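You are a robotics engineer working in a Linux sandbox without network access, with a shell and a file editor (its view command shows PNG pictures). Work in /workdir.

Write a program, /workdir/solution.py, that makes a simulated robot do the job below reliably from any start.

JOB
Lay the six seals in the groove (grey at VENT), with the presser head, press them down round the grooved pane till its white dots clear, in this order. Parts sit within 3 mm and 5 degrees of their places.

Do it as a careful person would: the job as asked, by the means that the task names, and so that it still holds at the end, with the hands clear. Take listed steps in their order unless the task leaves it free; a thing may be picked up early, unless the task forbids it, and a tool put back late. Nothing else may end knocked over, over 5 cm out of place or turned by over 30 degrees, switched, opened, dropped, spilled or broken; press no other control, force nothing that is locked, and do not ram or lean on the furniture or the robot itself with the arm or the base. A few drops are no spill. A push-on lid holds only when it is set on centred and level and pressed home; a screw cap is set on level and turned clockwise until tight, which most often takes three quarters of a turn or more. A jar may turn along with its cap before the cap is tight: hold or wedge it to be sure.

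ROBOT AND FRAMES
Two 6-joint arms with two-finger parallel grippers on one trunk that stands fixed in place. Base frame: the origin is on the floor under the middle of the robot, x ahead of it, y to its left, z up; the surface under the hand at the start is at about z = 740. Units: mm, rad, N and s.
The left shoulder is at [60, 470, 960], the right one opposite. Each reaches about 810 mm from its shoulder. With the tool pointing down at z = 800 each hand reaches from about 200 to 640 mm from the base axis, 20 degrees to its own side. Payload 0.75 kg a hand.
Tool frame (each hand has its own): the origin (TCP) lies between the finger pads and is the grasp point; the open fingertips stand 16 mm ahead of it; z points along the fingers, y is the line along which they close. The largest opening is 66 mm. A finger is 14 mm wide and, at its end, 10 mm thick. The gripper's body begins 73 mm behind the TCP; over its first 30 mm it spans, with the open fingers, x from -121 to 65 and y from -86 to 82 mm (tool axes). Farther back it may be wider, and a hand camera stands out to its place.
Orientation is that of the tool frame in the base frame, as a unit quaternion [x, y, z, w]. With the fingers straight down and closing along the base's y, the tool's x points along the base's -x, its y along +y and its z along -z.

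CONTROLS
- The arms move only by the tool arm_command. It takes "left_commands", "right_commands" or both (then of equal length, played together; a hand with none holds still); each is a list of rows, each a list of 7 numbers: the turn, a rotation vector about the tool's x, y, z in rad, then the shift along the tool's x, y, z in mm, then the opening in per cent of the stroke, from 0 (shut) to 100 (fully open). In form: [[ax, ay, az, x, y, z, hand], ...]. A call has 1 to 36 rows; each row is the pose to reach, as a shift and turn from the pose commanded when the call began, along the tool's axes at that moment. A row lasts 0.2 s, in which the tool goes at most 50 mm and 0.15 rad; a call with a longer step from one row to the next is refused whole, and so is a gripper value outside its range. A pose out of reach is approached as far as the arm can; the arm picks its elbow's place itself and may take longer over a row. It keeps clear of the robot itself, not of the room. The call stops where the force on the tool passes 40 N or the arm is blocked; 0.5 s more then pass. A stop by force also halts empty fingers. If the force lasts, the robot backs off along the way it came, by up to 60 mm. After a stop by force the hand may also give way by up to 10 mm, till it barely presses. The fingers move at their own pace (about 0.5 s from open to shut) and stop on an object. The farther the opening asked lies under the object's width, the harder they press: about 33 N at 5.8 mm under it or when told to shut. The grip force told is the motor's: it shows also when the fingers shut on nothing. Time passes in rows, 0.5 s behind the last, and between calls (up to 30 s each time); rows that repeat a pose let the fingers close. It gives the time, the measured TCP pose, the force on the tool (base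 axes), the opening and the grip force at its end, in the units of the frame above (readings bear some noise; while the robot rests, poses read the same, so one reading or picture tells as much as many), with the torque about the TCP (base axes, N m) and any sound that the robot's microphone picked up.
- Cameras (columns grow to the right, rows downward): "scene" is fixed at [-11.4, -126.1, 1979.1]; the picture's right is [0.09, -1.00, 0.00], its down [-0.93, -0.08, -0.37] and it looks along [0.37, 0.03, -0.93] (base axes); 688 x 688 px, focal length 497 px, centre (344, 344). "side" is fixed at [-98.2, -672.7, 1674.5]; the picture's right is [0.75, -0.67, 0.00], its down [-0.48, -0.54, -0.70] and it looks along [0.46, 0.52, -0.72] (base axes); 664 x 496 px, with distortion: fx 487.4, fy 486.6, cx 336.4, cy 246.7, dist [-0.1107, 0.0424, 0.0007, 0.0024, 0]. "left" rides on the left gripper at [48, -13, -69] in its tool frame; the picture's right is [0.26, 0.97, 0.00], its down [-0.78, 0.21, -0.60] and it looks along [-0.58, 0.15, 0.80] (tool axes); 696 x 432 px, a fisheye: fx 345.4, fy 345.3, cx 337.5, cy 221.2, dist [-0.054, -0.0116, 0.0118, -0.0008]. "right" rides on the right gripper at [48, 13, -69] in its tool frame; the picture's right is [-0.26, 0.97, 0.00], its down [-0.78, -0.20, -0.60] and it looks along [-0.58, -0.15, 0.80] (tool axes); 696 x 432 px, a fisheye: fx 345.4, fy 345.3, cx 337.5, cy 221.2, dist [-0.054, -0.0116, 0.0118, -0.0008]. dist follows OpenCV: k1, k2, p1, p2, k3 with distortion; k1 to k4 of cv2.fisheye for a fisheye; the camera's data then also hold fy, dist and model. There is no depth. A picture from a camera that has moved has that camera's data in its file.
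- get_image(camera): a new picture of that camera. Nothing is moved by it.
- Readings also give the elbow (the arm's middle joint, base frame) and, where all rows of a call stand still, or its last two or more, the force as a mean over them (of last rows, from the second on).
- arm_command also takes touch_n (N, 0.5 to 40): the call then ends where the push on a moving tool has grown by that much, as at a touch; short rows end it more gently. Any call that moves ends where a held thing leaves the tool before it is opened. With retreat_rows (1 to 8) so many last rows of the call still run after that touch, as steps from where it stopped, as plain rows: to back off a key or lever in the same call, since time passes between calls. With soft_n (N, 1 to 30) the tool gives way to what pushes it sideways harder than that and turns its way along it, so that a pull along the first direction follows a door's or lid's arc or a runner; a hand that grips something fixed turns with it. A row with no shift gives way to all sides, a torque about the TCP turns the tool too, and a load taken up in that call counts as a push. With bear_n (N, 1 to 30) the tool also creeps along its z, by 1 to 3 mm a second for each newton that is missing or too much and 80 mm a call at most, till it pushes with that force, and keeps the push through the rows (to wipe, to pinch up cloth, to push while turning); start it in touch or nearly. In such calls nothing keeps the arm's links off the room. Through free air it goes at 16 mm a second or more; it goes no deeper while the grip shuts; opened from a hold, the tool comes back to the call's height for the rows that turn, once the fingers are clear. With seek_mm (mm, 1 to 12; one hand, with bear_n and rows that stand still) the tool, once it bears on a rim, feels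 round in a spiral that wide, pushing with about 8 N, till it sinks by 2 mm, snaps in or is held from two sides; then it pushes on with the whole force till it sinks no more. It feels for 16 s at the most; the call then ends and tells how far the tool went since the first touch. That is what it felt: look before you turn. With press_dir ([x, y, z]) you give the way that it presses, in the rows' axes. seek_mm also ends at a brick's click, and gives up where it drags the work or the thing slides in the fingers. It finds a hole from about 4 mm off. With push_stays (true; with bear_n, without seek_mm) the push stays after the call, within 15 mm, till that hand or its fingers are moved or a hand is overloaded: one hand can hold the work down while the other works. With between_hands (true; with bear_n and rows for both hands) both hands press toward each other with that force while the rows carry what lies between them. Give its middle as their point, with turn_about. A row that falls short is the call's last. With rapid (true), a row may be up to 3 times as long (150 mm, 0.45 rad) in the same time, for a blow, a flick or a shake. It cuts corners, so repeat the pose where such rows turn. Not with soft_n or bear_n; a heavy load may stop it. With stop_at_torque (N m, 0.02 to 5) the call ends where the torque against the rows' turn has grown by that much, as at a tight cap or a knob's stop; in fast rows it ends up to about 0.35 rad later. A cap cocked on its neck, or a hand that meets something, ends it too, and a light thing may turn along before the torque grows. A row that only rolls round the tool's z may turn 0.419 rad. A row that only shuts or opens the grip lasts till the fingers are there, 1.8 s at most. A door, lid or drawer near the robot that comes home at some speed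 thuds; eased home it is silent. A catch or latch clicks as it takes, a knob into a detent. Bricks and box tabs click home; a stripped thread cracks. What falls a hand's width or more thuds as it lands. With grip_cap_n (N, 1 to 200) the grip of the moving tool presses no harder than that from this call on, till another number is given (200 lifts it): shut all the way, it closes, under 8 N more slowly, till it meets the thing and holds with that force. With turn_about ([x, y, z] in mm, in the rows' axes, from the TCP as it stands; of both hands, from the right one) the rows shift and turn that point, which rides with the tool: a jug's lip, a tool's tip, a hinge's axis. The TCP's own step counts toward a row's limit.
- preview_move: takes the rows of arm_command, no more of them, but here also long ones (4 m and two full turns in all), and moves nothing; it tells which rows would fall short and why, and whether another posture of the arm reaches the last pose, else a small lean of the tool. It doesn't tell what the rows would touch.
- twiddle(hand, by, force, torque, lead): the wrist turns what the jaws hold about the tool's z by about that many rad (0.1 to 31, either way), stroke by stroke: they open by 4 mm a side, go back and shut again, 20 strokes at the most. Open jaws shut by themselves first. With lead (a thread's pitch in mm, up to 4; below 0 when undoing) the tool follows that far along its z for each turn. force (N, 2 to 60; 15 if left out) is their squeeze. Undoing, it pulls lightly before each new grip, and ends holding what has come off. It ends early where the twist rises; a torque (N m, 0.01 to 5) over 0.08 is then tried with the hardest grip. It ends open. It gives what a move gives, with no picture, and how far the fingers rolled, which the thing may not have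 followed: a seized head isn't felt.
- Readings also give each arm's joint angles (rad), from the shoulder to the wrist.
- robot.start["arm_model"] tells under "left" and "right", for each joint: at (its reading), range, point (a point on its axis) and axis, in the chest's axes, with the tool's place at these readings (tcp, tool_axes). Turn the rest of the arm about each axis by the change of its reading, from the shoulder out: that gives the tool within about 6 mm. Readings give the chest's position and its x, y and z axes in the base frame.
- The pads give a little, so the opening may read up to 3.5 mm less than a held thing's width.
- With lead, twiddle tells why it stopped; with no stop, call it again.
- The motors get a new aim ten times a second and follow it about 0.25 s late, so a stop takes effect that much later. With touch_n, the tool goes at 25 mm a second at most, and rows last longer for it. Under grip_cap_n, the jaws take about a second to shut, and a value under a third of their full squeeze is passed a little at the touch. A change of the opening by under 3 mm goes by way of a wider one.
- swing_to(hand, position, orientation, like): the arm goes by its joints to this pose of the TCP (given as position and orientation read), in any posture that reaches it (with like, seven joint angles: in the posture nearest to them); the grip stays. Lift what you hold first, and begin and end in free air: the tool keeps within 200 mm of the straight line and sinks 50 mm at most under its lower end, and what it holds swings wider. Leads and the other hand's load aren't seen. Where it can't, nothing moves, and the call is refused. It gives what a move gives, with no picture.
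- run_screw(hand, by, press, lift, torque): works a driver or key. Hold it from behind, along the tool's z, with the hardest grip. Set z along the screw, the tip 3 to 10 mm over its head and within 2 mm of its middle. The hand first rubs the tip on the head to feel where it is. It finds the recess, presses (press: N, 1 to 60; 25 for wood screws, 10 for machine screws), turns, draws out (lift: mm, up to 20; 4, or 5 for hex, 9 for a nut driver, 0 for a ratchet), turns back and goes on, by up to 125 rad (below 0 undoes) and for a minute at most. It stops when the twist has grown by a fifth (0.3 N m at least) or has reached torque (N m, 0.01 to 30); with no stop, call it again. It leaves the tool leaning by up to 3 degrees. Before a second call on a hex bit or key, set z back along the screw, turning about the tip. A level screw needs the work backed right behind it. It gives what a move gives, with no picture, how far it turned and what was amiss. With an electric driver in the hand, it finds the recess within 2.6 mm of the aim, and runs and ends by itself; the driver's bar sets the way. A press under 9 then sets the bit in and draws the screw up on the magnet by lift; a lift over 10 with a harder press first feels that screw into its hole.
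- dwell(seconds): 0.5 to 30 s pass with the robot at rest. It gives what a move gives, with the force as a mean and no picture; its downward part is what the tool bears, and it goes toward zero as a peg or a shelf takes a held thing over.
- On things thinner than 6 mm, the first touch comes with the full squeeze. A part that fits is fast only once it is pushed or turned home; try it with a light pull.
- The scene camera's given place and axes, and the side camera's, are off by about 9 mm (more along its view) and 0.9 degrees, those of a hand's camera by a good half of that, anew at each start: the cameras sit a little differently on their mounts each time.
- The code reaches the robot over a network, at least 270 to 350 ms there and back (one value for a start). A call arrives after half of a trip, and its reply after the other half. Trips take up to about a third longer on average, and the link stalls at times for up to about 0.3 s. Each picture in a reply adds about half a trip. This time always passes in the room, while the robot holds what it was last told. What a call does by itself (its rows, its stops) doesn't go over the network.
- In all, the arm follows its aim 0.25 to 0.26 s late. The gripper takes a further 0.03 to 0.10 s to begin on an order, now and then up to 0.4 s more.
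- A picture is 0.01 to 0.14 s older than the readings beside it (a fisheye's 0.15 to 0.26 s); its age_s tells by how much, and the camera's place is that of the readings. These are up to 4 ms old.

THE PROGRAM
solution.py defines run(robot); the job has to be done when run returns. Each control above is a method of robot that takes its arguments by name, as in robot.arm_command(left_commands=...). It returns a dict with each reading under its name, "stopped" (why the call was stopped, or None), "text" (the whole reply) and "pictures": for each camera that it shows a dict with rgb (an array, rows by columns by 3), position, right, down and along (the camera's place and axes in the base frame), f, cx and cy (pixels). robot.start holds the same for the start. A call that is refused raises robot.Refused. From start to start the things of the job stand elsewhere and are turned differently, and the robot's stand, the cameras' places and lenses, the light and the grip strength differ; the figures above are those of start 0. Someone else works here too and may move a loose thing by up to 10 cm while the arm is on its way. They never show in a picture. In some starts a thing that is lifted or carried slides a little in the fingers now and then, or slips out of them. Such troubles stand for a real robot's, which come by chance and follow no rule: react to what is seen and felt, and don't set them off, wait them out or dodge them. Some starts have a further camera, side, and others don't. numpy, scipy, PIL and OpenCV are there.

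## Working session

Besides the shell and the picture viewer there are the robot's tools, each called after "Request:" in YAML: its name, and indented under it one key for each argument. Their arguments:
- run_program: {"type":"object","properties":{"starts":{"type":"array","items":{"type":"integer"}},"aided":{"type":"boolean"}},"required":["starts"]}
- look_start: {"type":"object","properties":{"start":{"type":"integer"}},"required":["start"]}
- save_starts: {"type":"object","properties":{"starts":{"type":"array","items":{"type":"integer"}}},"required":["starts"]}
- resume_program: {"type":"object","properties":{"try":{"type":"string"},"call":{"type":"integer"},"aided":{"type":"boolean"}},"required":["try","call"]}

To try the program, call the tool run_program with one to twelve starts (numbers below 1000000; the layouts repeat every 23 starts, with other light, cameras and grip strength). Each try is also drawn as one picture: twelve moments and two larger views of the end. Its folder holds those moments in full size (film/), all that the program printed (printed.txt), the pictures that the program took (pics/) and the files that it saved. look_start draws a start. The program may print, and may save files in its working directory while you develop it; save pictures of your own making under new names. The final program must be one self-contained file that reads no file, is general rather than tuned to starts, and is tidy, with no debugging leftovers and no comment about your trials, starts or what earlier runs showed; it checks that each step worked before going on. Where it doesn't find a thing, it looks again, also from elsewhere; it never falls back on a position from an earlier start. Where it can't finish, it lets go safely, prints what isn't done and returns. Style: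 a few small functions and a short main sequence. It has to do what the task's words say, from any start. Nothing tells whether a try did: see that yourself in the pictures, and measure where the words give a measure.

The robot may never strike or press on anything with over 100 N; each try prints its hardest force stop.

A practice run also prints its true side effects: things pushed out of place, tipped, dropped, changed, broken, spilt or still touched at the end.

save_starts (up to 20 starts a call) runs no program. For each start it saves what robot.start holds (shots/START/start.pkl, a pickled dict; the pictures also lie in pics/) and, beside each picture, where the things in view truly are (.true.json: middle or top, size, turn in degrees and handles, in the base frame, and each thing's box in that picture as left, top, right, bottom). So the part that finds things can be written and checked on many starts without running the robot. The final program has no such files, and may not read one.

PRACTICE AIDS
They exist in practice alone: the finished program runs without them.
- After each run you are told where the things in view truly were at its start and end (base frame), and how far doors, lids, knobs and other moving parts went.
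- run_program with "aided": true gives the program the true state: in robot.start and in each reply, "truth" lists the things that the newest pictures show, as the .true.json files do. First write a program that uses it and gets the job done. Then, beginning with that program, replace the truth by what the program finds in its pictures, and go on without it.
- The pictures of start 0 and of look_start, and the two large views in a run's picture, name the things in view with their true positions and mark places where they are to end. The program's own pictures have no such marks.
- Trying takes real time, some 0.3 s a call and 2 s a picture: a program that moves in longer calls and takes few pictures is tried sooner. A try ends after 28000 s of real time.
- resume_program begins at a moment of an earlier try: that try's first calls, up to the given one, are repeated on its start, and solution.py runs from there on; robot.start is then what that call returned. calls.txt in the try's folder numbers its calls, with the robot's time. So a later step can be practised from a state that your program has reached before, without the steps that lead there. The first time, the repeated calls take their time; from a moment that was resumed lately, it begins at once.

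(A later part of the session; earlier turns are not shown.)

Request:
run_program:
  starts: [10,11,15,14,9,21]
  aided: true

```text
start 10: the program ran to its end; ended at 929 s after 440 calls; force stops 0; side effects: none; picture: runs/032_start10/film.png
truly, at the start (base frame, mm): corner seal middle [555.0, 6.0, 748.0], turned -70.0 degrees; corner seal middle [607.0, 440.0, 748.0], turned 113.0 degrees; corner seal middle [415.0, 381.0, 748.0], turned -13.0 degrees; corner seal middle [411.0, -40.0, 748.0], turned 168.0 degrees; straight seal middle [364.0, -124.0, 748.0], turned -8.0 degrees; vent seal middle [359.0, 541.0, 748.0], turned 30.0 degrees; presser head middle [655.0, -111.0, 769.0], turned 142.0 degrees; grooved pane middle [449.0, 189.0, 766.0], turned -90.0 degrees
truly, at the end (base frame, mm): corner seal middle [391.0, 77.0, 774.0], turned 135.0 degrees; corner seal middle [507.0, 302.0, 774.0], turned -45.0 degrees; corner seal middle [391.0, 303.0, 774.0], turned 45.0 degrees; corner seal middle [506.0, 76.0, 774.0], turned -135.0 degrees; straight seal middle [539.0, 190.0, 774.0], turned -90.0 degrees; vent seal middle [358.0, 190.0, 774.0], turned -90.0 degrees; presser head middle [320.0, 358.0, 769.0], turned 142.0 degrees; grooved pane middle [449.0, 189.0, 766.0], turned -90.0 degrees
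Trouble in seal_pane: dropped on purpose
Trouble in return_presser: no way was found to take the presser
Trouble in return_presser: no way was found to take the presser
Trouble in return_presser: no way was found to take the presser
Trouble in return_presser: no way was found to take the presser
Not done: the presser head is not back in its place.

start 11: the program ran to its end; ended at 972 s after 468 calls; force stops 0; side effects: none; picture: runs/032_start11/film.png
truly, at the start (base frame, mm): corner seal middle [427.0, 47.0, 748.0], turned -124.0 degrees; corner seal middle [516.0, 595.0, 748.0], turned 138.0 degrees; corner seal middle [327.0, 550.0, 748.0], turned 0.0 degrees; corner seal middle [342.0, 115.0, 748.0], turned -166.0 degrees; straight seal middle [303.0, -103.0, 748.0], turned 95.0 degrees; vent seal middle [420.0, 588.0, 748.0], turned 141.0 degrees; presser head middle [552.0, -87.0, 769.0], turned -143.0 degrees; grooved pane middle [378.0, 331.0, 766.0], turned -90.0 degrees; seal leaflet middle [722.0, 314.0, 873.0], turned -93.0 degrees
truly, at the end (base frame, mm): corner seal middle [436.0, 218.0, 774.0], turned -135.0 degrees; corner seal middle [320.0, 218.0, 774.0], turned 135.0 degrees; corner seal middle [320.0, 444.0, 774.0], turned 45.0 degrees; corner seal middle [436.0, 444.0, 774.0], turned -45.0 degrees; straight seal middle [468.0, 331.0, 774.0], turned 90.0 degrees; vent seal middle [288.0, 331.0, 774.0], turned -90.0 degrees; presser head middle [520.0, 479.0, 769.0], turned -118.0 degrees; grooved pane middle [378.0, 331.0, 766.0], turned -90.0 degrees
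Trouble in seal_pane: the fingers missed the presser
Trouble in seal_pane: dropped on purpose
Trouble in seal_pane: stopped in row 7 (left hand): the held thing left the tool; the commanded pose is now the measured one
Trouble in return_presser: no way was found to take the presser
Trouble in return_presser: no way was found to take the presser
Trouble in return_presser: no way was found to take the presser
Trouble in return_presser: no way was found to take the presser
Not done: the presser head is not back in its place.

start 15: the program ran to its end; ended at 1107 s after 500 calls; force stops 0; side effects: none; picture: runs/032_start15/film.png
truly, at the start (base frame, mm): corner seal middle [472.0, 92.0, 748.0], turned 96.0 degrees; corner seal middle [472.0, 574.0, 748.0], turned 82.0 degrees; corner seal middle [253.0, 483.0, 748.0], turned -162.0 degrees; corner seal middle [289.0, 4.0, 748.0], turned -179.0 degrees; straight seal middle [331.0, -46.0, 748.0], turned -9.0 degrees; vent seal middle [243.0, 678.0, 748.0], turned -171.0 degrees; presser head middle [603.0, -82.0, 769.0], turned -17.0 degrees; grooved pane middle [343.0, 295.0, 766.0], turned -90.0 degrees; seal leaflet middle [691.0, 295.0, 873.0], turned -90.0 degrees
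truly, at the end (base frame, mm): corner seal middle [400.0, 183.0, 774.0], turned -135.0 degrees; corner seal middle [401.0, 408.0, 774.0], turned -46.0 degrees; corner seal middle [285.0, 182.0, 774.0], turned 136.0 degrees; corner seal middle [285.0, 409.0, 774.0], turned 45.0 degrees; straight seal middle [433.0, 296.0, 774.0], turned -90.0 degrees; vent seal middle [253.0, 296.0, 774.0], turned 90.0 degrees; presser head middle [605.0, -79.0, 769.0], turned 28.0 degrees; grooved pane middle [343.0, 295.0, 766.0], turned -90.0 degrees
Trouble in seal_pane: the presser is not where it was
Trouble in seal_pane: the fingers missed the presser
Trouble in seal_pane: stopped in row 1 (left hand): the held thing left the tool; the commanded pose is now the measured one
Trouble in seal_pane: the fingers missed the presser
Trouble in seal_pane: stopped in row 1 (left hand): the held thing left the tool; the commanded pose is now the measured one
Trouble in seal_pane: dropped on purpose

start 14: the program ran to its end; ended at 1407 s after 660 calls; force stops 0; side effects: none; picture: runs/032_start14/film.png
truly, at the start (base frame, mm): corner seal middle [526.0, 65.0, 748.0], turned -21.0 degrees; corner seal middle [499.0, 647.0, 748.0], turned 158.0 degrees; corner seal middle [444.0, 507.0, 748.0], turned -26.0 degrees; corner seal middle [354.0, 121.0, 748.0], turned 55.0 degrees; straight seal middle [368.0, -118.0, 748.0], turned 45.0 degrees; vent seal middle [367.0, 634.0, 748.0], turned 116.0 degrees; presser head middle [473.0, -44.0, 769.0], turned 119.0 degrees; grooved pane middle [449.0, 331.0, 766.0], turned -90.0 degrees; seal leaflet middle [797.0, 331.0, 873.0], turned -90.0 degrees
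truly, at the end (base frame, mm): corner seal middle [391.0, 217.0, 774.0], turned 135.0 degrees; corner seal middle [507.0, 217.0, 774.0], turned -135.0 degrees; corner seal middle [391.0, 444.0, 774.0], turned 45.0 degrees; corner seal middle [507.0, 444.0, 774.0], turned -45.0 degrees; straight seal middle [538.0, 331.0, 774.0], turned 90.0 degrees; vent seal middle [359.0, 331.0, 774.0], turned -90.0 degrees; presser head middle [490.0, 95.0, 769.0], turned 151.0 degrees; grooved pane middle [449.0, 331.0, 766.0], turned -90.0 degrees
Trouble in seal_pane: the corner is not where it was
Trouble in seal_pane: the presser can't be made out in the fingers
Trouble in seal_pane: dropped on purpose
Trouble in seal_pane: the presser has slid in the fingers
Trouble in seal_pane: the presser has slid in the fingers
Trouble in seal_pane: stopped in row 7 (left hand): the held thing left the tool; the commanded pose is now the measured one
Trouble in return_presser: the presser is not where it was
Trouble in return_presser: the presser is not where it was
Trouble in return_presser: the presser is not where it was
Trouble in return_presser: the presser is not where it was
Not done: the presser head is not back in its place.

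start 9: the program ran to its end; ended at 866 s after 394 calls; force stops 0; side effects: none; picture: runs/032_start9/film.png
truly, at the start (base frame, mm): corner seal middle [550.0, 81.0, 748.0], turned 97.0 degrees; corner seal middle [561.0, 551.0, 748.0], turned 54.0 degrees; corner seal middle [348.0, 457.0, 748.0], turned 168.0 degrees; corner seal middle [344.0, 102.0, 748.0], turned -13.0 degrees; straight seal middle [343.0, -60.0, 748.0], turned 73.0 degrees; vent seal middle [399.0, 609.0, 748.0], turned 145.0 degrees; presser head middle [569.0, -100.0, 769.0], turned -110.0 degrees; grooved pane middle [449.0, 260.0, 766.0], turned -90.0 degrees; seal leaflet middle [797.0, 260.0, 873.0], turned -90.0 degrees
truly, at the end (base frame, mm): corner seal middle [507.0, 147.0, 774.0], turned -135.0 degrees; corner seal middle [507.0, 373.0, 774.0], turned -45.0 degrees; corner seal middle [391.0, 146.0, 774.0], turned 136.0 degrees; corner seal middle [391.0, 373.0, 774.0], turned 45.0 degrees; straight seal middle [539.0, 261.0, 774.0], turned 90.0 degrees; vent seal middle [358.0, 261.0, 774.0], turned -90.0 degrees; presser head middle [442.0, 167.0, 792.0], turned -74.0 degrees; grooved pane middle [449.0, 260.0, 766.0], turned -90.0 degrees
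Trouble in seal_pane: the corner is not where it was
Trouble in seal_pane: dropped on purpose
Trouble in seal_pane: the presser is not where it was
Trouble in seal_pane: the presser is not where it was
Trouble in seal_pane: the presser is not where it was
Trouble in seal_pane: the presser is not where it was
Trouble in seal_pane: the presser is not where it was
Trouble in seal_pane: the presser is not where it was
Trouble in seal_pane: the presser is not where it was
Trouble in seal_pane: the presser is not where it was
Trouble in seal_pane: the presser is not where it was
Trouble in seal_pane: the presser is not where it was
Not done: of six seals, 6 are laid and 0 are pressed down.
Trouble in return_presser: the presser is not where it was
Trouble in return_presser: the presser is not where it was
Trouble in return_presser: the presser is not where it was
Trouble in return_presser: the presser is not where it was
Not done: the presser head is not back in its place.

start 21: the program ran to its end; ended at 859 s after 409 calls; force stops 0; side effects: none; picture: runs/032_start21/film.png
truly, at the start (base frame, mm): corner seal middle [451.0, 66.0, 748.0], turned -72.0 degrees; corner seal middle [538.0, 515.0, 748.0], turned -23.0 degrees; corner seal middle [330.0, 504.0, 748.0], turned 17.0 degrees; corner seal middle [275.0, 151.0, 748.0], turned 105.0 degrees; straight seal middle [337.0, -12.0, 748.0], turned 34.0 degrees; vent seal middle [345.0, 648.0, 748.0], turned -123.0 degrees; presser head middle [594.0, -32.0, 769.0], turned -162.0 degrees; grooved pane middle [413.0, 295.0, 766.0], turned -90.0 degrees
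truly, at the end (base frame, mm): corner seal middle [472.0, 408.0, 774.0], turned -45.0 degrees; corner seal middle [471.0, 183.0, 774.0], turned -135.0 degrees; corner seal middle [355.0, 409.0, 774.0], turned 45.0 degrees; corner seal middle [355.0, 182.0, 774.0], turned 135.0 degrees; straight seal middle [503.0, 295.0, 774.0], turned 90.0 degrees; vent seal middle [324.0, 295.0, 774.0], turned 90.0 degrees; presser head middle [549.0, 461.0, 769.0], turned -131.0 degrees; grooved pane middle [413.0, 295.0, 766.0], turned -90.0 degrees
Trouble in seal_pane: dropped on purpose
Trouble in return_presser: no way was found to take the presser
Trouble in return_presser: no way was found to take the presser
Trouble in return_presser: no way was found to take the presser
Trouble in return_presser: no way was found to take the presser
Not done: the presser head is not back in its place.
```

```bash
cd /workdir; for r in runs/032*; do echo == $r; sed -n '/=== DROPPED/,$p' $r/out.txt | grep -E "===|TROUBLE|PLAN|survey|measure|spot|Error" | cut -c1-210 | head -24; done
```

```text
== runs/032_start10
#288 t615  === DROPPED 0 TRUE [437.0, 193.0, 799.0] yaw 142.0 tilt 0 z [770.0, 828.0]
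#288 t615  TROUBLE dropped on purpose
#291 t623  survey [('presser', [435.0, 189.0, 770.0])] {}
#294 t633  spot [('presser', array([432., 192., 770.]))]
#294 t633 [v95] measure presser 0.84 76 [ 2.    1.09 -0.93 -0.   -0.02 -0.  ] [434.   193.09 769.07] TRUE [437.0, 193.0, 799.0] yaw 142.0 tilt 0 z [770.0, 828.0]
#294 t633 [v96] measure presser 0.86 77 [ 2.57  1.2  -3.01 -0.   -0.01 -0.  ] [434.57 193.2  766.99] TRUE [437.0, 193.0, 799.0] yaw 142.0 tilt 0 z [770.0, 828.0]
#294 t633  PLAN presser left 0.00 [-0.  0. 30.] lean 0.00 55.40 [312. 360. 740.]
#296 t638 [v97] measure presser 0.70 62 [-0.29  0.42  1.18  0.   -0.01  0.  ] [433.71 193.5  770.26] TRUE [437.0, 193.0, 799.0] yaw 142.0 tilt 0 z [770.0, 828.0]
#309 t661  === PRESS [0, 1, 2, 3, 4, 5]
#311 t664  spot [('presser', array([312., 357., 740.]))]
#311 t664 [v100] measure presser 0.87 77 [ 1.9   2.75 -0.51  0.01 -0.01  0.  ] [313.9  359.75 739.49] TRUE [318.0, 360.0, 769.0] yaw 142.0 tilt 0 z [740.0, 798.0]
#311 t664  PLAN presser left 0.24 [-2. -2. 32.] lean 9.00 55.40 [530.  88. 782.]
#313 t667 [v101] measure presser 0.86 76 [-0.58  0.02  0.86  0.01 -0.    0.  ] [313.31 359.77 740.36] TRUE [318.0, 360.0, 769.0] yaw 142.0 tilt 0 z [740.0, 798.0]
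#413 t857  === RETURN
#416 t867  survey [('presser', [315.0, 354.0, 740.0])] {}
#416 t867  TROUBLE no way was found to take the presser
#416 t867  === RETURN
#417 t867  survey [] {'presser': 1}
#418 t867  survey [('straight', [384.0, -252.0, 740.0]), ('straight', [318.0, -123.0, 740.0]), ('straight', [318.0, -9.0, 740.0]), ('straight', [321.0, 108.0, 740.0]), ('corner', [355.0, 211.0, 740.0])] {'press
#421 t879  survey [] {'presser': 1}
#423 t882  survey [('presser', [312.0, 354.0, 740.0])] {}
#423 t882  TROUBLE no way was found to take the presser
#423 t882  === RETURN
#425 t888  survey [] {'presser': 1}
== runs/032_start11
#296 t624  === DROPPED 1 TRUE [429.0, 346.0, 799.0] yaw -117.0 tilt 0 z [770.0, 828.0]
#296 t624  TROUBLE dropped on purpose
#299 t631  survey [('corner', [747.0, -183.0, 740.0]), ('presser', [429.0, 351.0, 770.0])] {}
#301 t639  spot [('presser', array([426., 351., 770.]))]
#301 t639 [v103] measure presser 0.83 74 [ 2.45  0.13 -0.51 -0.   -0.01 -0.  ] [428.45 351.13 769.49] TRUE [429.0, 346.0, 799.0] yaw -117.0 tilt 0 z [770.0, 828.0]
#301 t639 [v104] measure presser 0.85 76 [ 3.03  0.21 -2.44 -0.   -0.01  0.  ] [429.03 351.21 767.56] TRUE [429.0, 346.0, 799.0] yaw -117.0 tilt 0 z [770.0, 828.0]
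#301 t639  PLAN presser left 0.00 [-0.  0. 30.] lean 0.00 55.40 [522. 486. 740.]
#303 t645 [v105] measure presser 0.79 70 [-0.58 -0.05  0.13  0.   -0.01  0.  ] [427.87 351.08 769.62] TRUE [429.0, 346.0, 799.0] yaw -117.0 tilt 0 z [770.0, 828.0]
#316 t666  === PRESS [0, 1, 2, 3, 4, 5]
#318 t669  spot [('presser', array([522., 486., 740.]))]
#318 t669 [v108] measure presser 0.94 82 [ 1.39 -0.8  -0.43 -0.   -0.01 -0.  ] [523.39 485.2  739.57] TRUE [526.0, 479.0, 769.0] yaw -117.0 tilt 0 z [740.0, 798.0]
#318 t669  PLAN presser left 0.00 [-0.  0. 30.] lean 0.00 55.40 [461. 235. 782.]
#320 t671 [v109] measure presser 0.81 72 [-0.4   0.24 -0.01  0.   -0.01  0.  ] [522.99 485.43 739.56] TRUE [526.0, 479.0, 769.0] yaw -117.0 tilt 0 z [740.0, 798.0]
#325 t682  STOP stopped in row 7 (left hand): the held thing left the tool; the commanded pose is now the measured one [-6.5, 0.0, 0.1] [0.7, -0.5, -1.6]
#325 t682  TROUBLE stopped in row 7 (left hand): the held thing left the tool; the commanded pose is now the measured one
#330 t692  survey [('corner', [747.0, -183.0, 740.0]), ('presser', [516.0, 483.0, 740.0])] {}
#330 t692  === PRESS [0, 1, 2, 3, 4, 5]
#332 t698  spot [('presser', array([513., 486., 740.]))]
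#332 t698 [v110] measure presser 0.93 83 [ 2.96 -0.74 -0.38  0.   -0.01  0.  ] [515.96 485.26 739.62] TRUE [519.0, 479.0, 769.0] yaw -118.0 tilt 0 z [740.0, 798.0]
#332 t698  PLAN presser left 0.00 [-0. -0. 30.] lean 0.00 55.40 [461. 235. 782.]
#334 t702 [v111] measure presser 0.87 77 [-0.38  0.23  0.18  0.   -0.01  0.  ] [515.58 485.49 739.8 ] TRUE [519.0, 479.0, 769.0] yaw -118.0 tilt 0 z [740.0, 798.0]
#435 t890  === RETURN
#438 t900  survey [('corner', [747.0, -183.0, 740.0]), ('presser', [519.0, 483.0, 740.0])] {}
#438 t900  TROUBLE no way was found to take the presser
== runs/032_start14
#329 t748  === DROPPED 3 TRUE [498.0, 281.0, 799.0] yaw 156.0 tilt 0 z [770.0, 828.0]
#329 t748  TROUBLE dropped on purpose
#332 t757  survey [('presser', [489.0, 288.0, 770.0])] {}
#335 t767  spot [('presser', array([492., 288., 770.]))]
#335 t767 [v114] measure presser 0.89 79 [ 4.8   1.25 -0.71 -0.   -0.02 -0.  ] [496.8  289.25 769.29] TRUE [498.0, 281.0, 799.0] yaw 156.0 tilt 0 z [770.0, 828.0]
#335 t767 [v115] measure presser 0.89 79 [ 5.62  1.35 -3.11 -0.   -0.01 -0.  ] [497.62 289.35 766.89] TRUE [498.0, 281.0, 799.0] yaw 156.0 tilt 0 z [770.0, 828.0]
#335 t767  PLAN presser left 0.00 [-0.  0. 30.] lean 0.00 55.40 [480. 108. 740.]
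#337 t772 [v116] measure presser 0.78 70 [-1.2  -0.32  0.15  0.   -0.    0.  ] [495.61 288.93 769.45] TRUE [498.0, 281.0, 799.0] yaw 156.0 tilt 0 z [770.0, 828.0]
#350 t794  === PRESS [0, 1, 2, 3, 4, 5]
#352 t796  spot [('presser', array([483., 105., 740.]))]
#352 t796 [v119] measure presser 0.96 85 [ 2.85  0.95  0.26 -0.   -0.01  0.  ] [485.85 105.95 740.26] TRUE [484.0, 99.0, 769.0] yaw 155.0 tilt 0 z [740.0, 798.0]
#352 t796  PLAN presser left 0.00 [-0.  0. 30.] lean 0.00 55.40 [531. 238. 782.]
#354 t799 [v120] measure presser 0.84 76 [-1.83  1.1   0.27  0.   -0.01  0.  ] [484.01 107.05 740.53] TRUE [484.0, 99.0, 769.0] yaw 155.0 tilt 0 z [740.0, 798.0]
#428 t923  TROUBLE the presser has slid in the fingers
#439 t948  survey [('presser', [477.0, 105.0, 740.0])] {}
#439 t948  === PRESS [0, 1, 2, 3, 4, 5]
#442 t959  spot [('presser', array([486., 105., 740.]))]
#442 t959 [v135] measure presser 0.96 85 [ 1.81 -1.17  0.03 -0.   -0.01  0.  ] [487.81 103.83 740.03] TRUE [487.0, 97.0, 769.0] yaw 153.0 tilt 0 z [740.0, 798.0]
#442 t959  PLAN presser left 0.00 [-0.  0. 30.] lean 0.00 55.40 [531. 238. 782.]
#444 t962 [v136] measure presser 0.86 77 [-0.85  0.63  0.49  0.   -0.01  0.  ] [486.96 104.45 740.52] TRUE [487.0, 97.0, 769.0] yaw 153.0 tilt 0 z [740.0, 798.0]
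#493 t1045  TROUBLE the presser has slid in the fingers
#504 t1071  survey [('presser', [480.0, 105.0, 740.0])] {}
#504 t1071  === PRESS [0, 1, 2, 3, 4, 5]
#507 t1081  spot [('presser', array([486., 105., 740.]))]
== runs/032_start15
#332 t767  === DROPPED 2 TRUE [291.0, 201.0, 804.0] yaw -4.0 tilt 15 z [766.0, 842.0]
#332 t767  TROUBLE dropped on purpose
#335 t775  survey [('corner', [734.0, -228.0, 740.0]), ('presser', [324.0, 231.0, 770.0])] {}
#337 t784  spot [('presser', array([321., 231., 770.]))]
#337 t784 [v128] measure presser 0.87 77 [ 2.81 -0.9  -0.7  -0.   -0.02 -0.  ] [323.81 230.1  769.3 ] TRUE [321.0, 230.0, 799.0] yaw 22.0 tilt 0 z [770.0, 828.0]
#337 t784 [v129] measure presser 0.88 78 [ 3.21 -0.86 -1.86 -0.   -0.02 -0.  ] [324.21 230.14 768.14] TRUE [321.0, 230.0, 799.0] yaw 22.0 tilt 0 z [770.0, 828.0]
#337 t784  PLAN presser left 0.00 [-0.  0. 30.] lean 0.00 55.40 [270.  87. 740.]
#339 t790 [v130] measure presser 0.75 67 [-0.79  0.17  0.73 -0.   -0.   -0.  ] [323.02 230.27 770.03] TRUE [321.0, 230.0, 799.0] yaw 22.0 tilt 0 z [770.0, 828.0]
#351 t812  === PRESS [0, 1, 2, 3, 4, 5]
#353 t814  spot [('presser', array([270.,  87., 740.]))]
#353 t814 [v133] measure presser 0.93 84 [ 2.03 -1.58 -0.4  -0.   -0.01 -0.  ] [272.03  85.42 739.6 ] TRUE [270.0, 86.0, 769.0] yaw 23.0 tilt 0 z [740.0, 798.0]
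#353 t814  PLAN presser left 0.00 [-0.  0. 30.] lean 0.00 55.40 [428. 195. 782.]
#355 t817 [v134] measure presser 0.88 79 [-0.59  0.75  0.71  0.   -0.01  0.  ] [271.44  86.17 740.31] TRUE [270.0, 86.0, 769.0] yaw 23.0 tilt 0 z [740.0, 798.0]
#455 t1010  === RETURN
#458 t1020  survey [('corner', [734.0, -228.0, 740.0]), ('presser', [276.0, 81.0, 740.0])] {}
#461 t1029  spot [('presser', array([273.,  84., 740.]))]
#461 t1029 [v161] measure presser 0.93 84 [ 0.56  0.54 -0.15 -0.   -0.01 -0.  ] [273.56  84.54 739.85] TRUE [272.0, 85.0, 769.0] yaw 27.0 tilt 0 z [740.0, 798.0]
#461 t1029  PLAN presser left 3.78 [-0.  0. 30.] lean 0.00 55.40 [291.  66. 740.]
#463 t1032 [v162] measure presser 0.89 80 [-0.8   0.04  0.54  0.   -0.01  0.  ] [272.76  84.57 740.4 ] TRUE [272.0, 85.0, 769.0] yaw 27.0 tilt 0 z [740.0, 798.0]
#481 t1071  spot [('presser', array([300.,  69., 740.]))]
#481 t1071 [v165] measure presser 0.81 73 [-7.98 -3.18 -1.21  0.   -0.    0.  ] [292.02  65.82 738.79] TRUE [290.0, 65.0, 769.0] yaw 28.0 tilt 0 z [740.0, 798.0]
#481 t1071  PLAN presser right 0.78 [-6. -4. 34.] lean 27.00 55.40 [605. -82. 738.]
#483 t1074 [v166] measure presser 0.81 73 [ 0.3   0.12 -0.16  0.   -0.01 -0.  ] [292.31  65.94 738.63] TRUE [290.0, 65.0, 769.0] yaw 28.0 tilt 0 z [740.0, 798.0]
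#500 t1107  survey [('corner', [734.0, -228.0, 740.0]), ('presser', [609.0, -78.0, 740.0])] {}
== runs/032_start21
#236 t502  === DROPPED 1 TRUE [470.0, 319.0, 804.0] yaw -128.0 tilt 14 z [766.0, 842.0]
#236 t502  TROUBLE dropped on purpose
#239 t510  survey [('presser', [459.0, 318.0, 770.0])] {}
#242 t520  spot [('presser', array([468., 321., 770.]))]
#242 t520 [v85] measure presser 0.84 76 [ 5.64 -0.35  2.04  0.01 -0.25  0.  ] [473.64 320.65 772.04] TRUE [470.0, 319.0, 804.0] yaw -128.0 tilt 14 z [766.0, 842.0]
#242 t520 [v86] measure presser 0.88 79 [ 5.22 -0.33  3.64  0.01 -0.26 -0.  ] [473.22 320.67 773.64] TRUE [470.0, 319.0, 804.0] yaw -128.0 tilt 14 z [766.0, 842.0]
#242 t520  PLAN presser left 0.00 [-0.  0. 30.] lean 0.00 55.40 [543. 465. 740.]
#244 t525 [v87] measure presser 0.73 65 [-2.61  0.09  4.63  0.01 -0.02  0.  ] [471.03 320.74 776.67] TRUE [470.0, 319.0, 804.0] yaw -128.0 tilt 14 z [766.0, 842.0]
#258 t549  === PRESS [0, 1, 2, 3, 4, 5]
#260 t551  spot [('presser', array([543., 465., 740.]))]
#260 t551 [v90] measure presser 0.92 83 [ 1.43 -0.41 -0.87  0.   -0.01  0.  ] [544.43 464.59 739.13] TRUE [548.0, 463.0, 769.0] yaw -129.0 tilt 0 z [740.0, 798.0]
#260 t551  PLAN presser left 0.00 [-0.  0. 30.] lean 0.00 55.40 [492. 196. 782.]
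#262 t554 [v91] measure presser 0.88 78 [-1.96 -0.13 -0.6   0.   -0.01  0.  ] [542.46 464.46 738.52] TRUE [548.0, 463.0, 769.0] yaw -129.0 tilt 0 z [740.0, 798.0]
#362 t745  === RETURN
#365 t756  survey [('presser', [540.0, 459.0, 740.0])] {}
#365 t756  TROUBLE no way was found to take the presser
#365 t756  === RETURN
#366 t756  survey [] {'presser': 1}
#367 t756  survey [('straight', [453.0, 69.0, 740.0]), ('straight', [288.0, 477.0, 740.0]), ('straight', [231.0, 15.0, 740.0]), ('vent', [344.0, 339.0, 770.0]), ('straight', [279.0, 297.0, 740.0]), ('corner', [
#370 t768  survey [] {'presser': 1}
#372 t771  survey [] {'presser': 1}
#374 t775  survey [] {'presser': 1}
#376 t778  survey [('corner', [352.0, 428.0, 740.0])] {'presser': 1}
#378 t784  survey [] {'presser': 1}
== runs/032_start9
#255 t529  === DROPPED 2 TRUE [442.0, 167.0, 792.0] yaw -74.0 tilt 105 z [752.0, 832.0]
#255 t529  TROUBLE dropped on purpose
#258 t537  survey [('presser', [450.0, 171.0, 770.0])] {}
#261 t547  spot [('presser', array([453., 171., 770.]))]
#261 t547 [v91] measure presser 0.25 22 [-0.47 -0.91  2.92  0.    0.11 -0.  ] [452.53 170.09 772.92] TRUE [442.0, 167.0, 792.0] yaw -74.0 tilt 105 z [752.0, 832.0]
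#261 t547 [v92] measure presser 0.54 48 [ 21.74   7.9  -28.67   0.12  -0.28   0.04] [474.74 178.9  741.33] TRUE [442.0, 167.0, 792.0] yaw -74.0 tilt 105 z [752.0, 832.0]
#263 t550  spot [('presser', array([453., 171., 770.]))]
#263 t550 [v93] measure presser 0.28 25 [-9.01 -2.83 -2.48  0.01  0.1  -0.  ] [443.99 168.17 767.52] TRUE [442.0, 167.0, 792.0] yaw -74.0 tilt 105 z [752.0, 832.0]
#263 t550 [v94] measure presser 0.44 40 [ -8.76  -8.26 -18.61  -0.18   0.22   0.  ] [444.24 162.74 751.39] TRUE [442.0, 167.0, 792.0] yaw -74.0 tilt 105 z [752.0, 832.0]
#263 t550  TROUBLE the presser is not where it was
#266 t559  survey [] {'presser': 1}
#267 t559  survey [('presser', [441.0, 195.0, 770.0])] {}
#270 t570  spot [('presser', array([450., 174., 770.]))]
#270 t570 [v95] measure presser 0.24 22 [ 5.37 -5.58 -2.82 -0.05 -0.19 -0.  ] [455.37 168.42 767.18] TRUE [442.0, 167.0, 792.0] yaw -74.0 tilt 105 z [752.0, 832.0]
#270 t570 [v96] measure presser 0.41 37 [ 13.37  -7.89 -30.42  -0.13  -0.08  -0.01] [463.37 166.11 739.58] TRUE [442.0, 167.0, 792.0] yaw -74.0 tilt 105 z [752.0, 832.0]
#272 t572  spot [('presser', array([450., 171., 770.]))]
#272 t572 [v97] measure presser 0.30 27 [-4.58 -4.89  1.58 -0.07  0.02  0.  ] [445.42 166.11 771.58] TRUE [442.0, 167.0, 792.0] yaw -74.0 tilt 105 z [752.0, 832.0]
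#272 t572 [v98] measure presser 0.39 34 [ -0.3   -5.9  -17.66  -0.13   0.09  -0.01] [449.7  165.1  752.34] TRUE [442.0, 167.0, 792.0] yaw -74.0 tilt 105 z [752.0, 832.0]
#272 t572  TROUBLE the presser is not where it was
#275 t581  survey [] {'presser': 1}
#276 t581  survey [('presser', [441.0, 195.0, 770.0])] {}
#279 t592  spot [('presser', array([450., 174., 770.]))]
#279 t592 [v99] measure presser 0.25 22 [ 5.34 -5.39 -3.22 -0.05 -0.19 -0.  ] [455.34 168.61 766.78] TRUE [442.0, 167.0, 792.0] yaw -74.0 tilt 105 z [752.0, 832.0]
#279 t592 [v100] measure presser 0.41 37 [ 11.19  -7.18 -22.73  -0.11  -0.12  -0.02] [461.19 166.82 747.27] TRUE [442.0, 167.0, 792.0] yaw -74.0 tilt 105 z [752.0, 832.0]
```

```bash
cd /workdir && ls && ls src exp && wc -l src/*
```

```text
__pycache__
cal1.py
cal2.py
cal3.py
cal4.py
camlib.py
exp
fing1.py
fing2.py
fing3.py
kin.py
lib.py
mk.sh
mont.py
p1.py
p2.py
p3.py
p4.py
p5.py
pics
rep.sh
runs
seal1.py
shots
solution.py
src
src_bak1
src_bak2
src_bak3
src_bak4
start0
sub.py
t_body.py
t_body2.py
t_cal.py
t_col.py
t_dots.py
t_fing.py
t_fing2.py
t_hand.py
t_lag.py
t_ph.py
t_plan.py
t_search.py
t_seat.py
t_vent.py
track.py
v
exp:
base.py
base2.py
dbg.py
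e1.py
e10.py
e10b.py
e11.py
e12.py
e13.py
e14.py
e15.py
e16.py
e16a.py
e16b.py
e17.py
e17a.py
e18.py
e19.py
e2.py
e20.py
e3.py
e4.py
e5.py
e6.py
e7.py
e8.py
e8b.py
e9.py
e9b.py
none.py
res.py
state.py

src:
a_head.py
b_view.py
c_shapes.py
d_arm.py
e_search.py
f_bench.py
g_plan.py
h_skills.py
i_turn.py
j_check.py
   91 src/a_head.py
  103 src/b_view.py
  150 src/c_shapes.py
  200 src/d_arm.py
  160 src/e_search.py
  200 src/f_bench.py
  119 src/g_plan.py
  312 src/h_skills.py
   62 src/i_turn.py
  190 src/j_check.py
 1587 total
```

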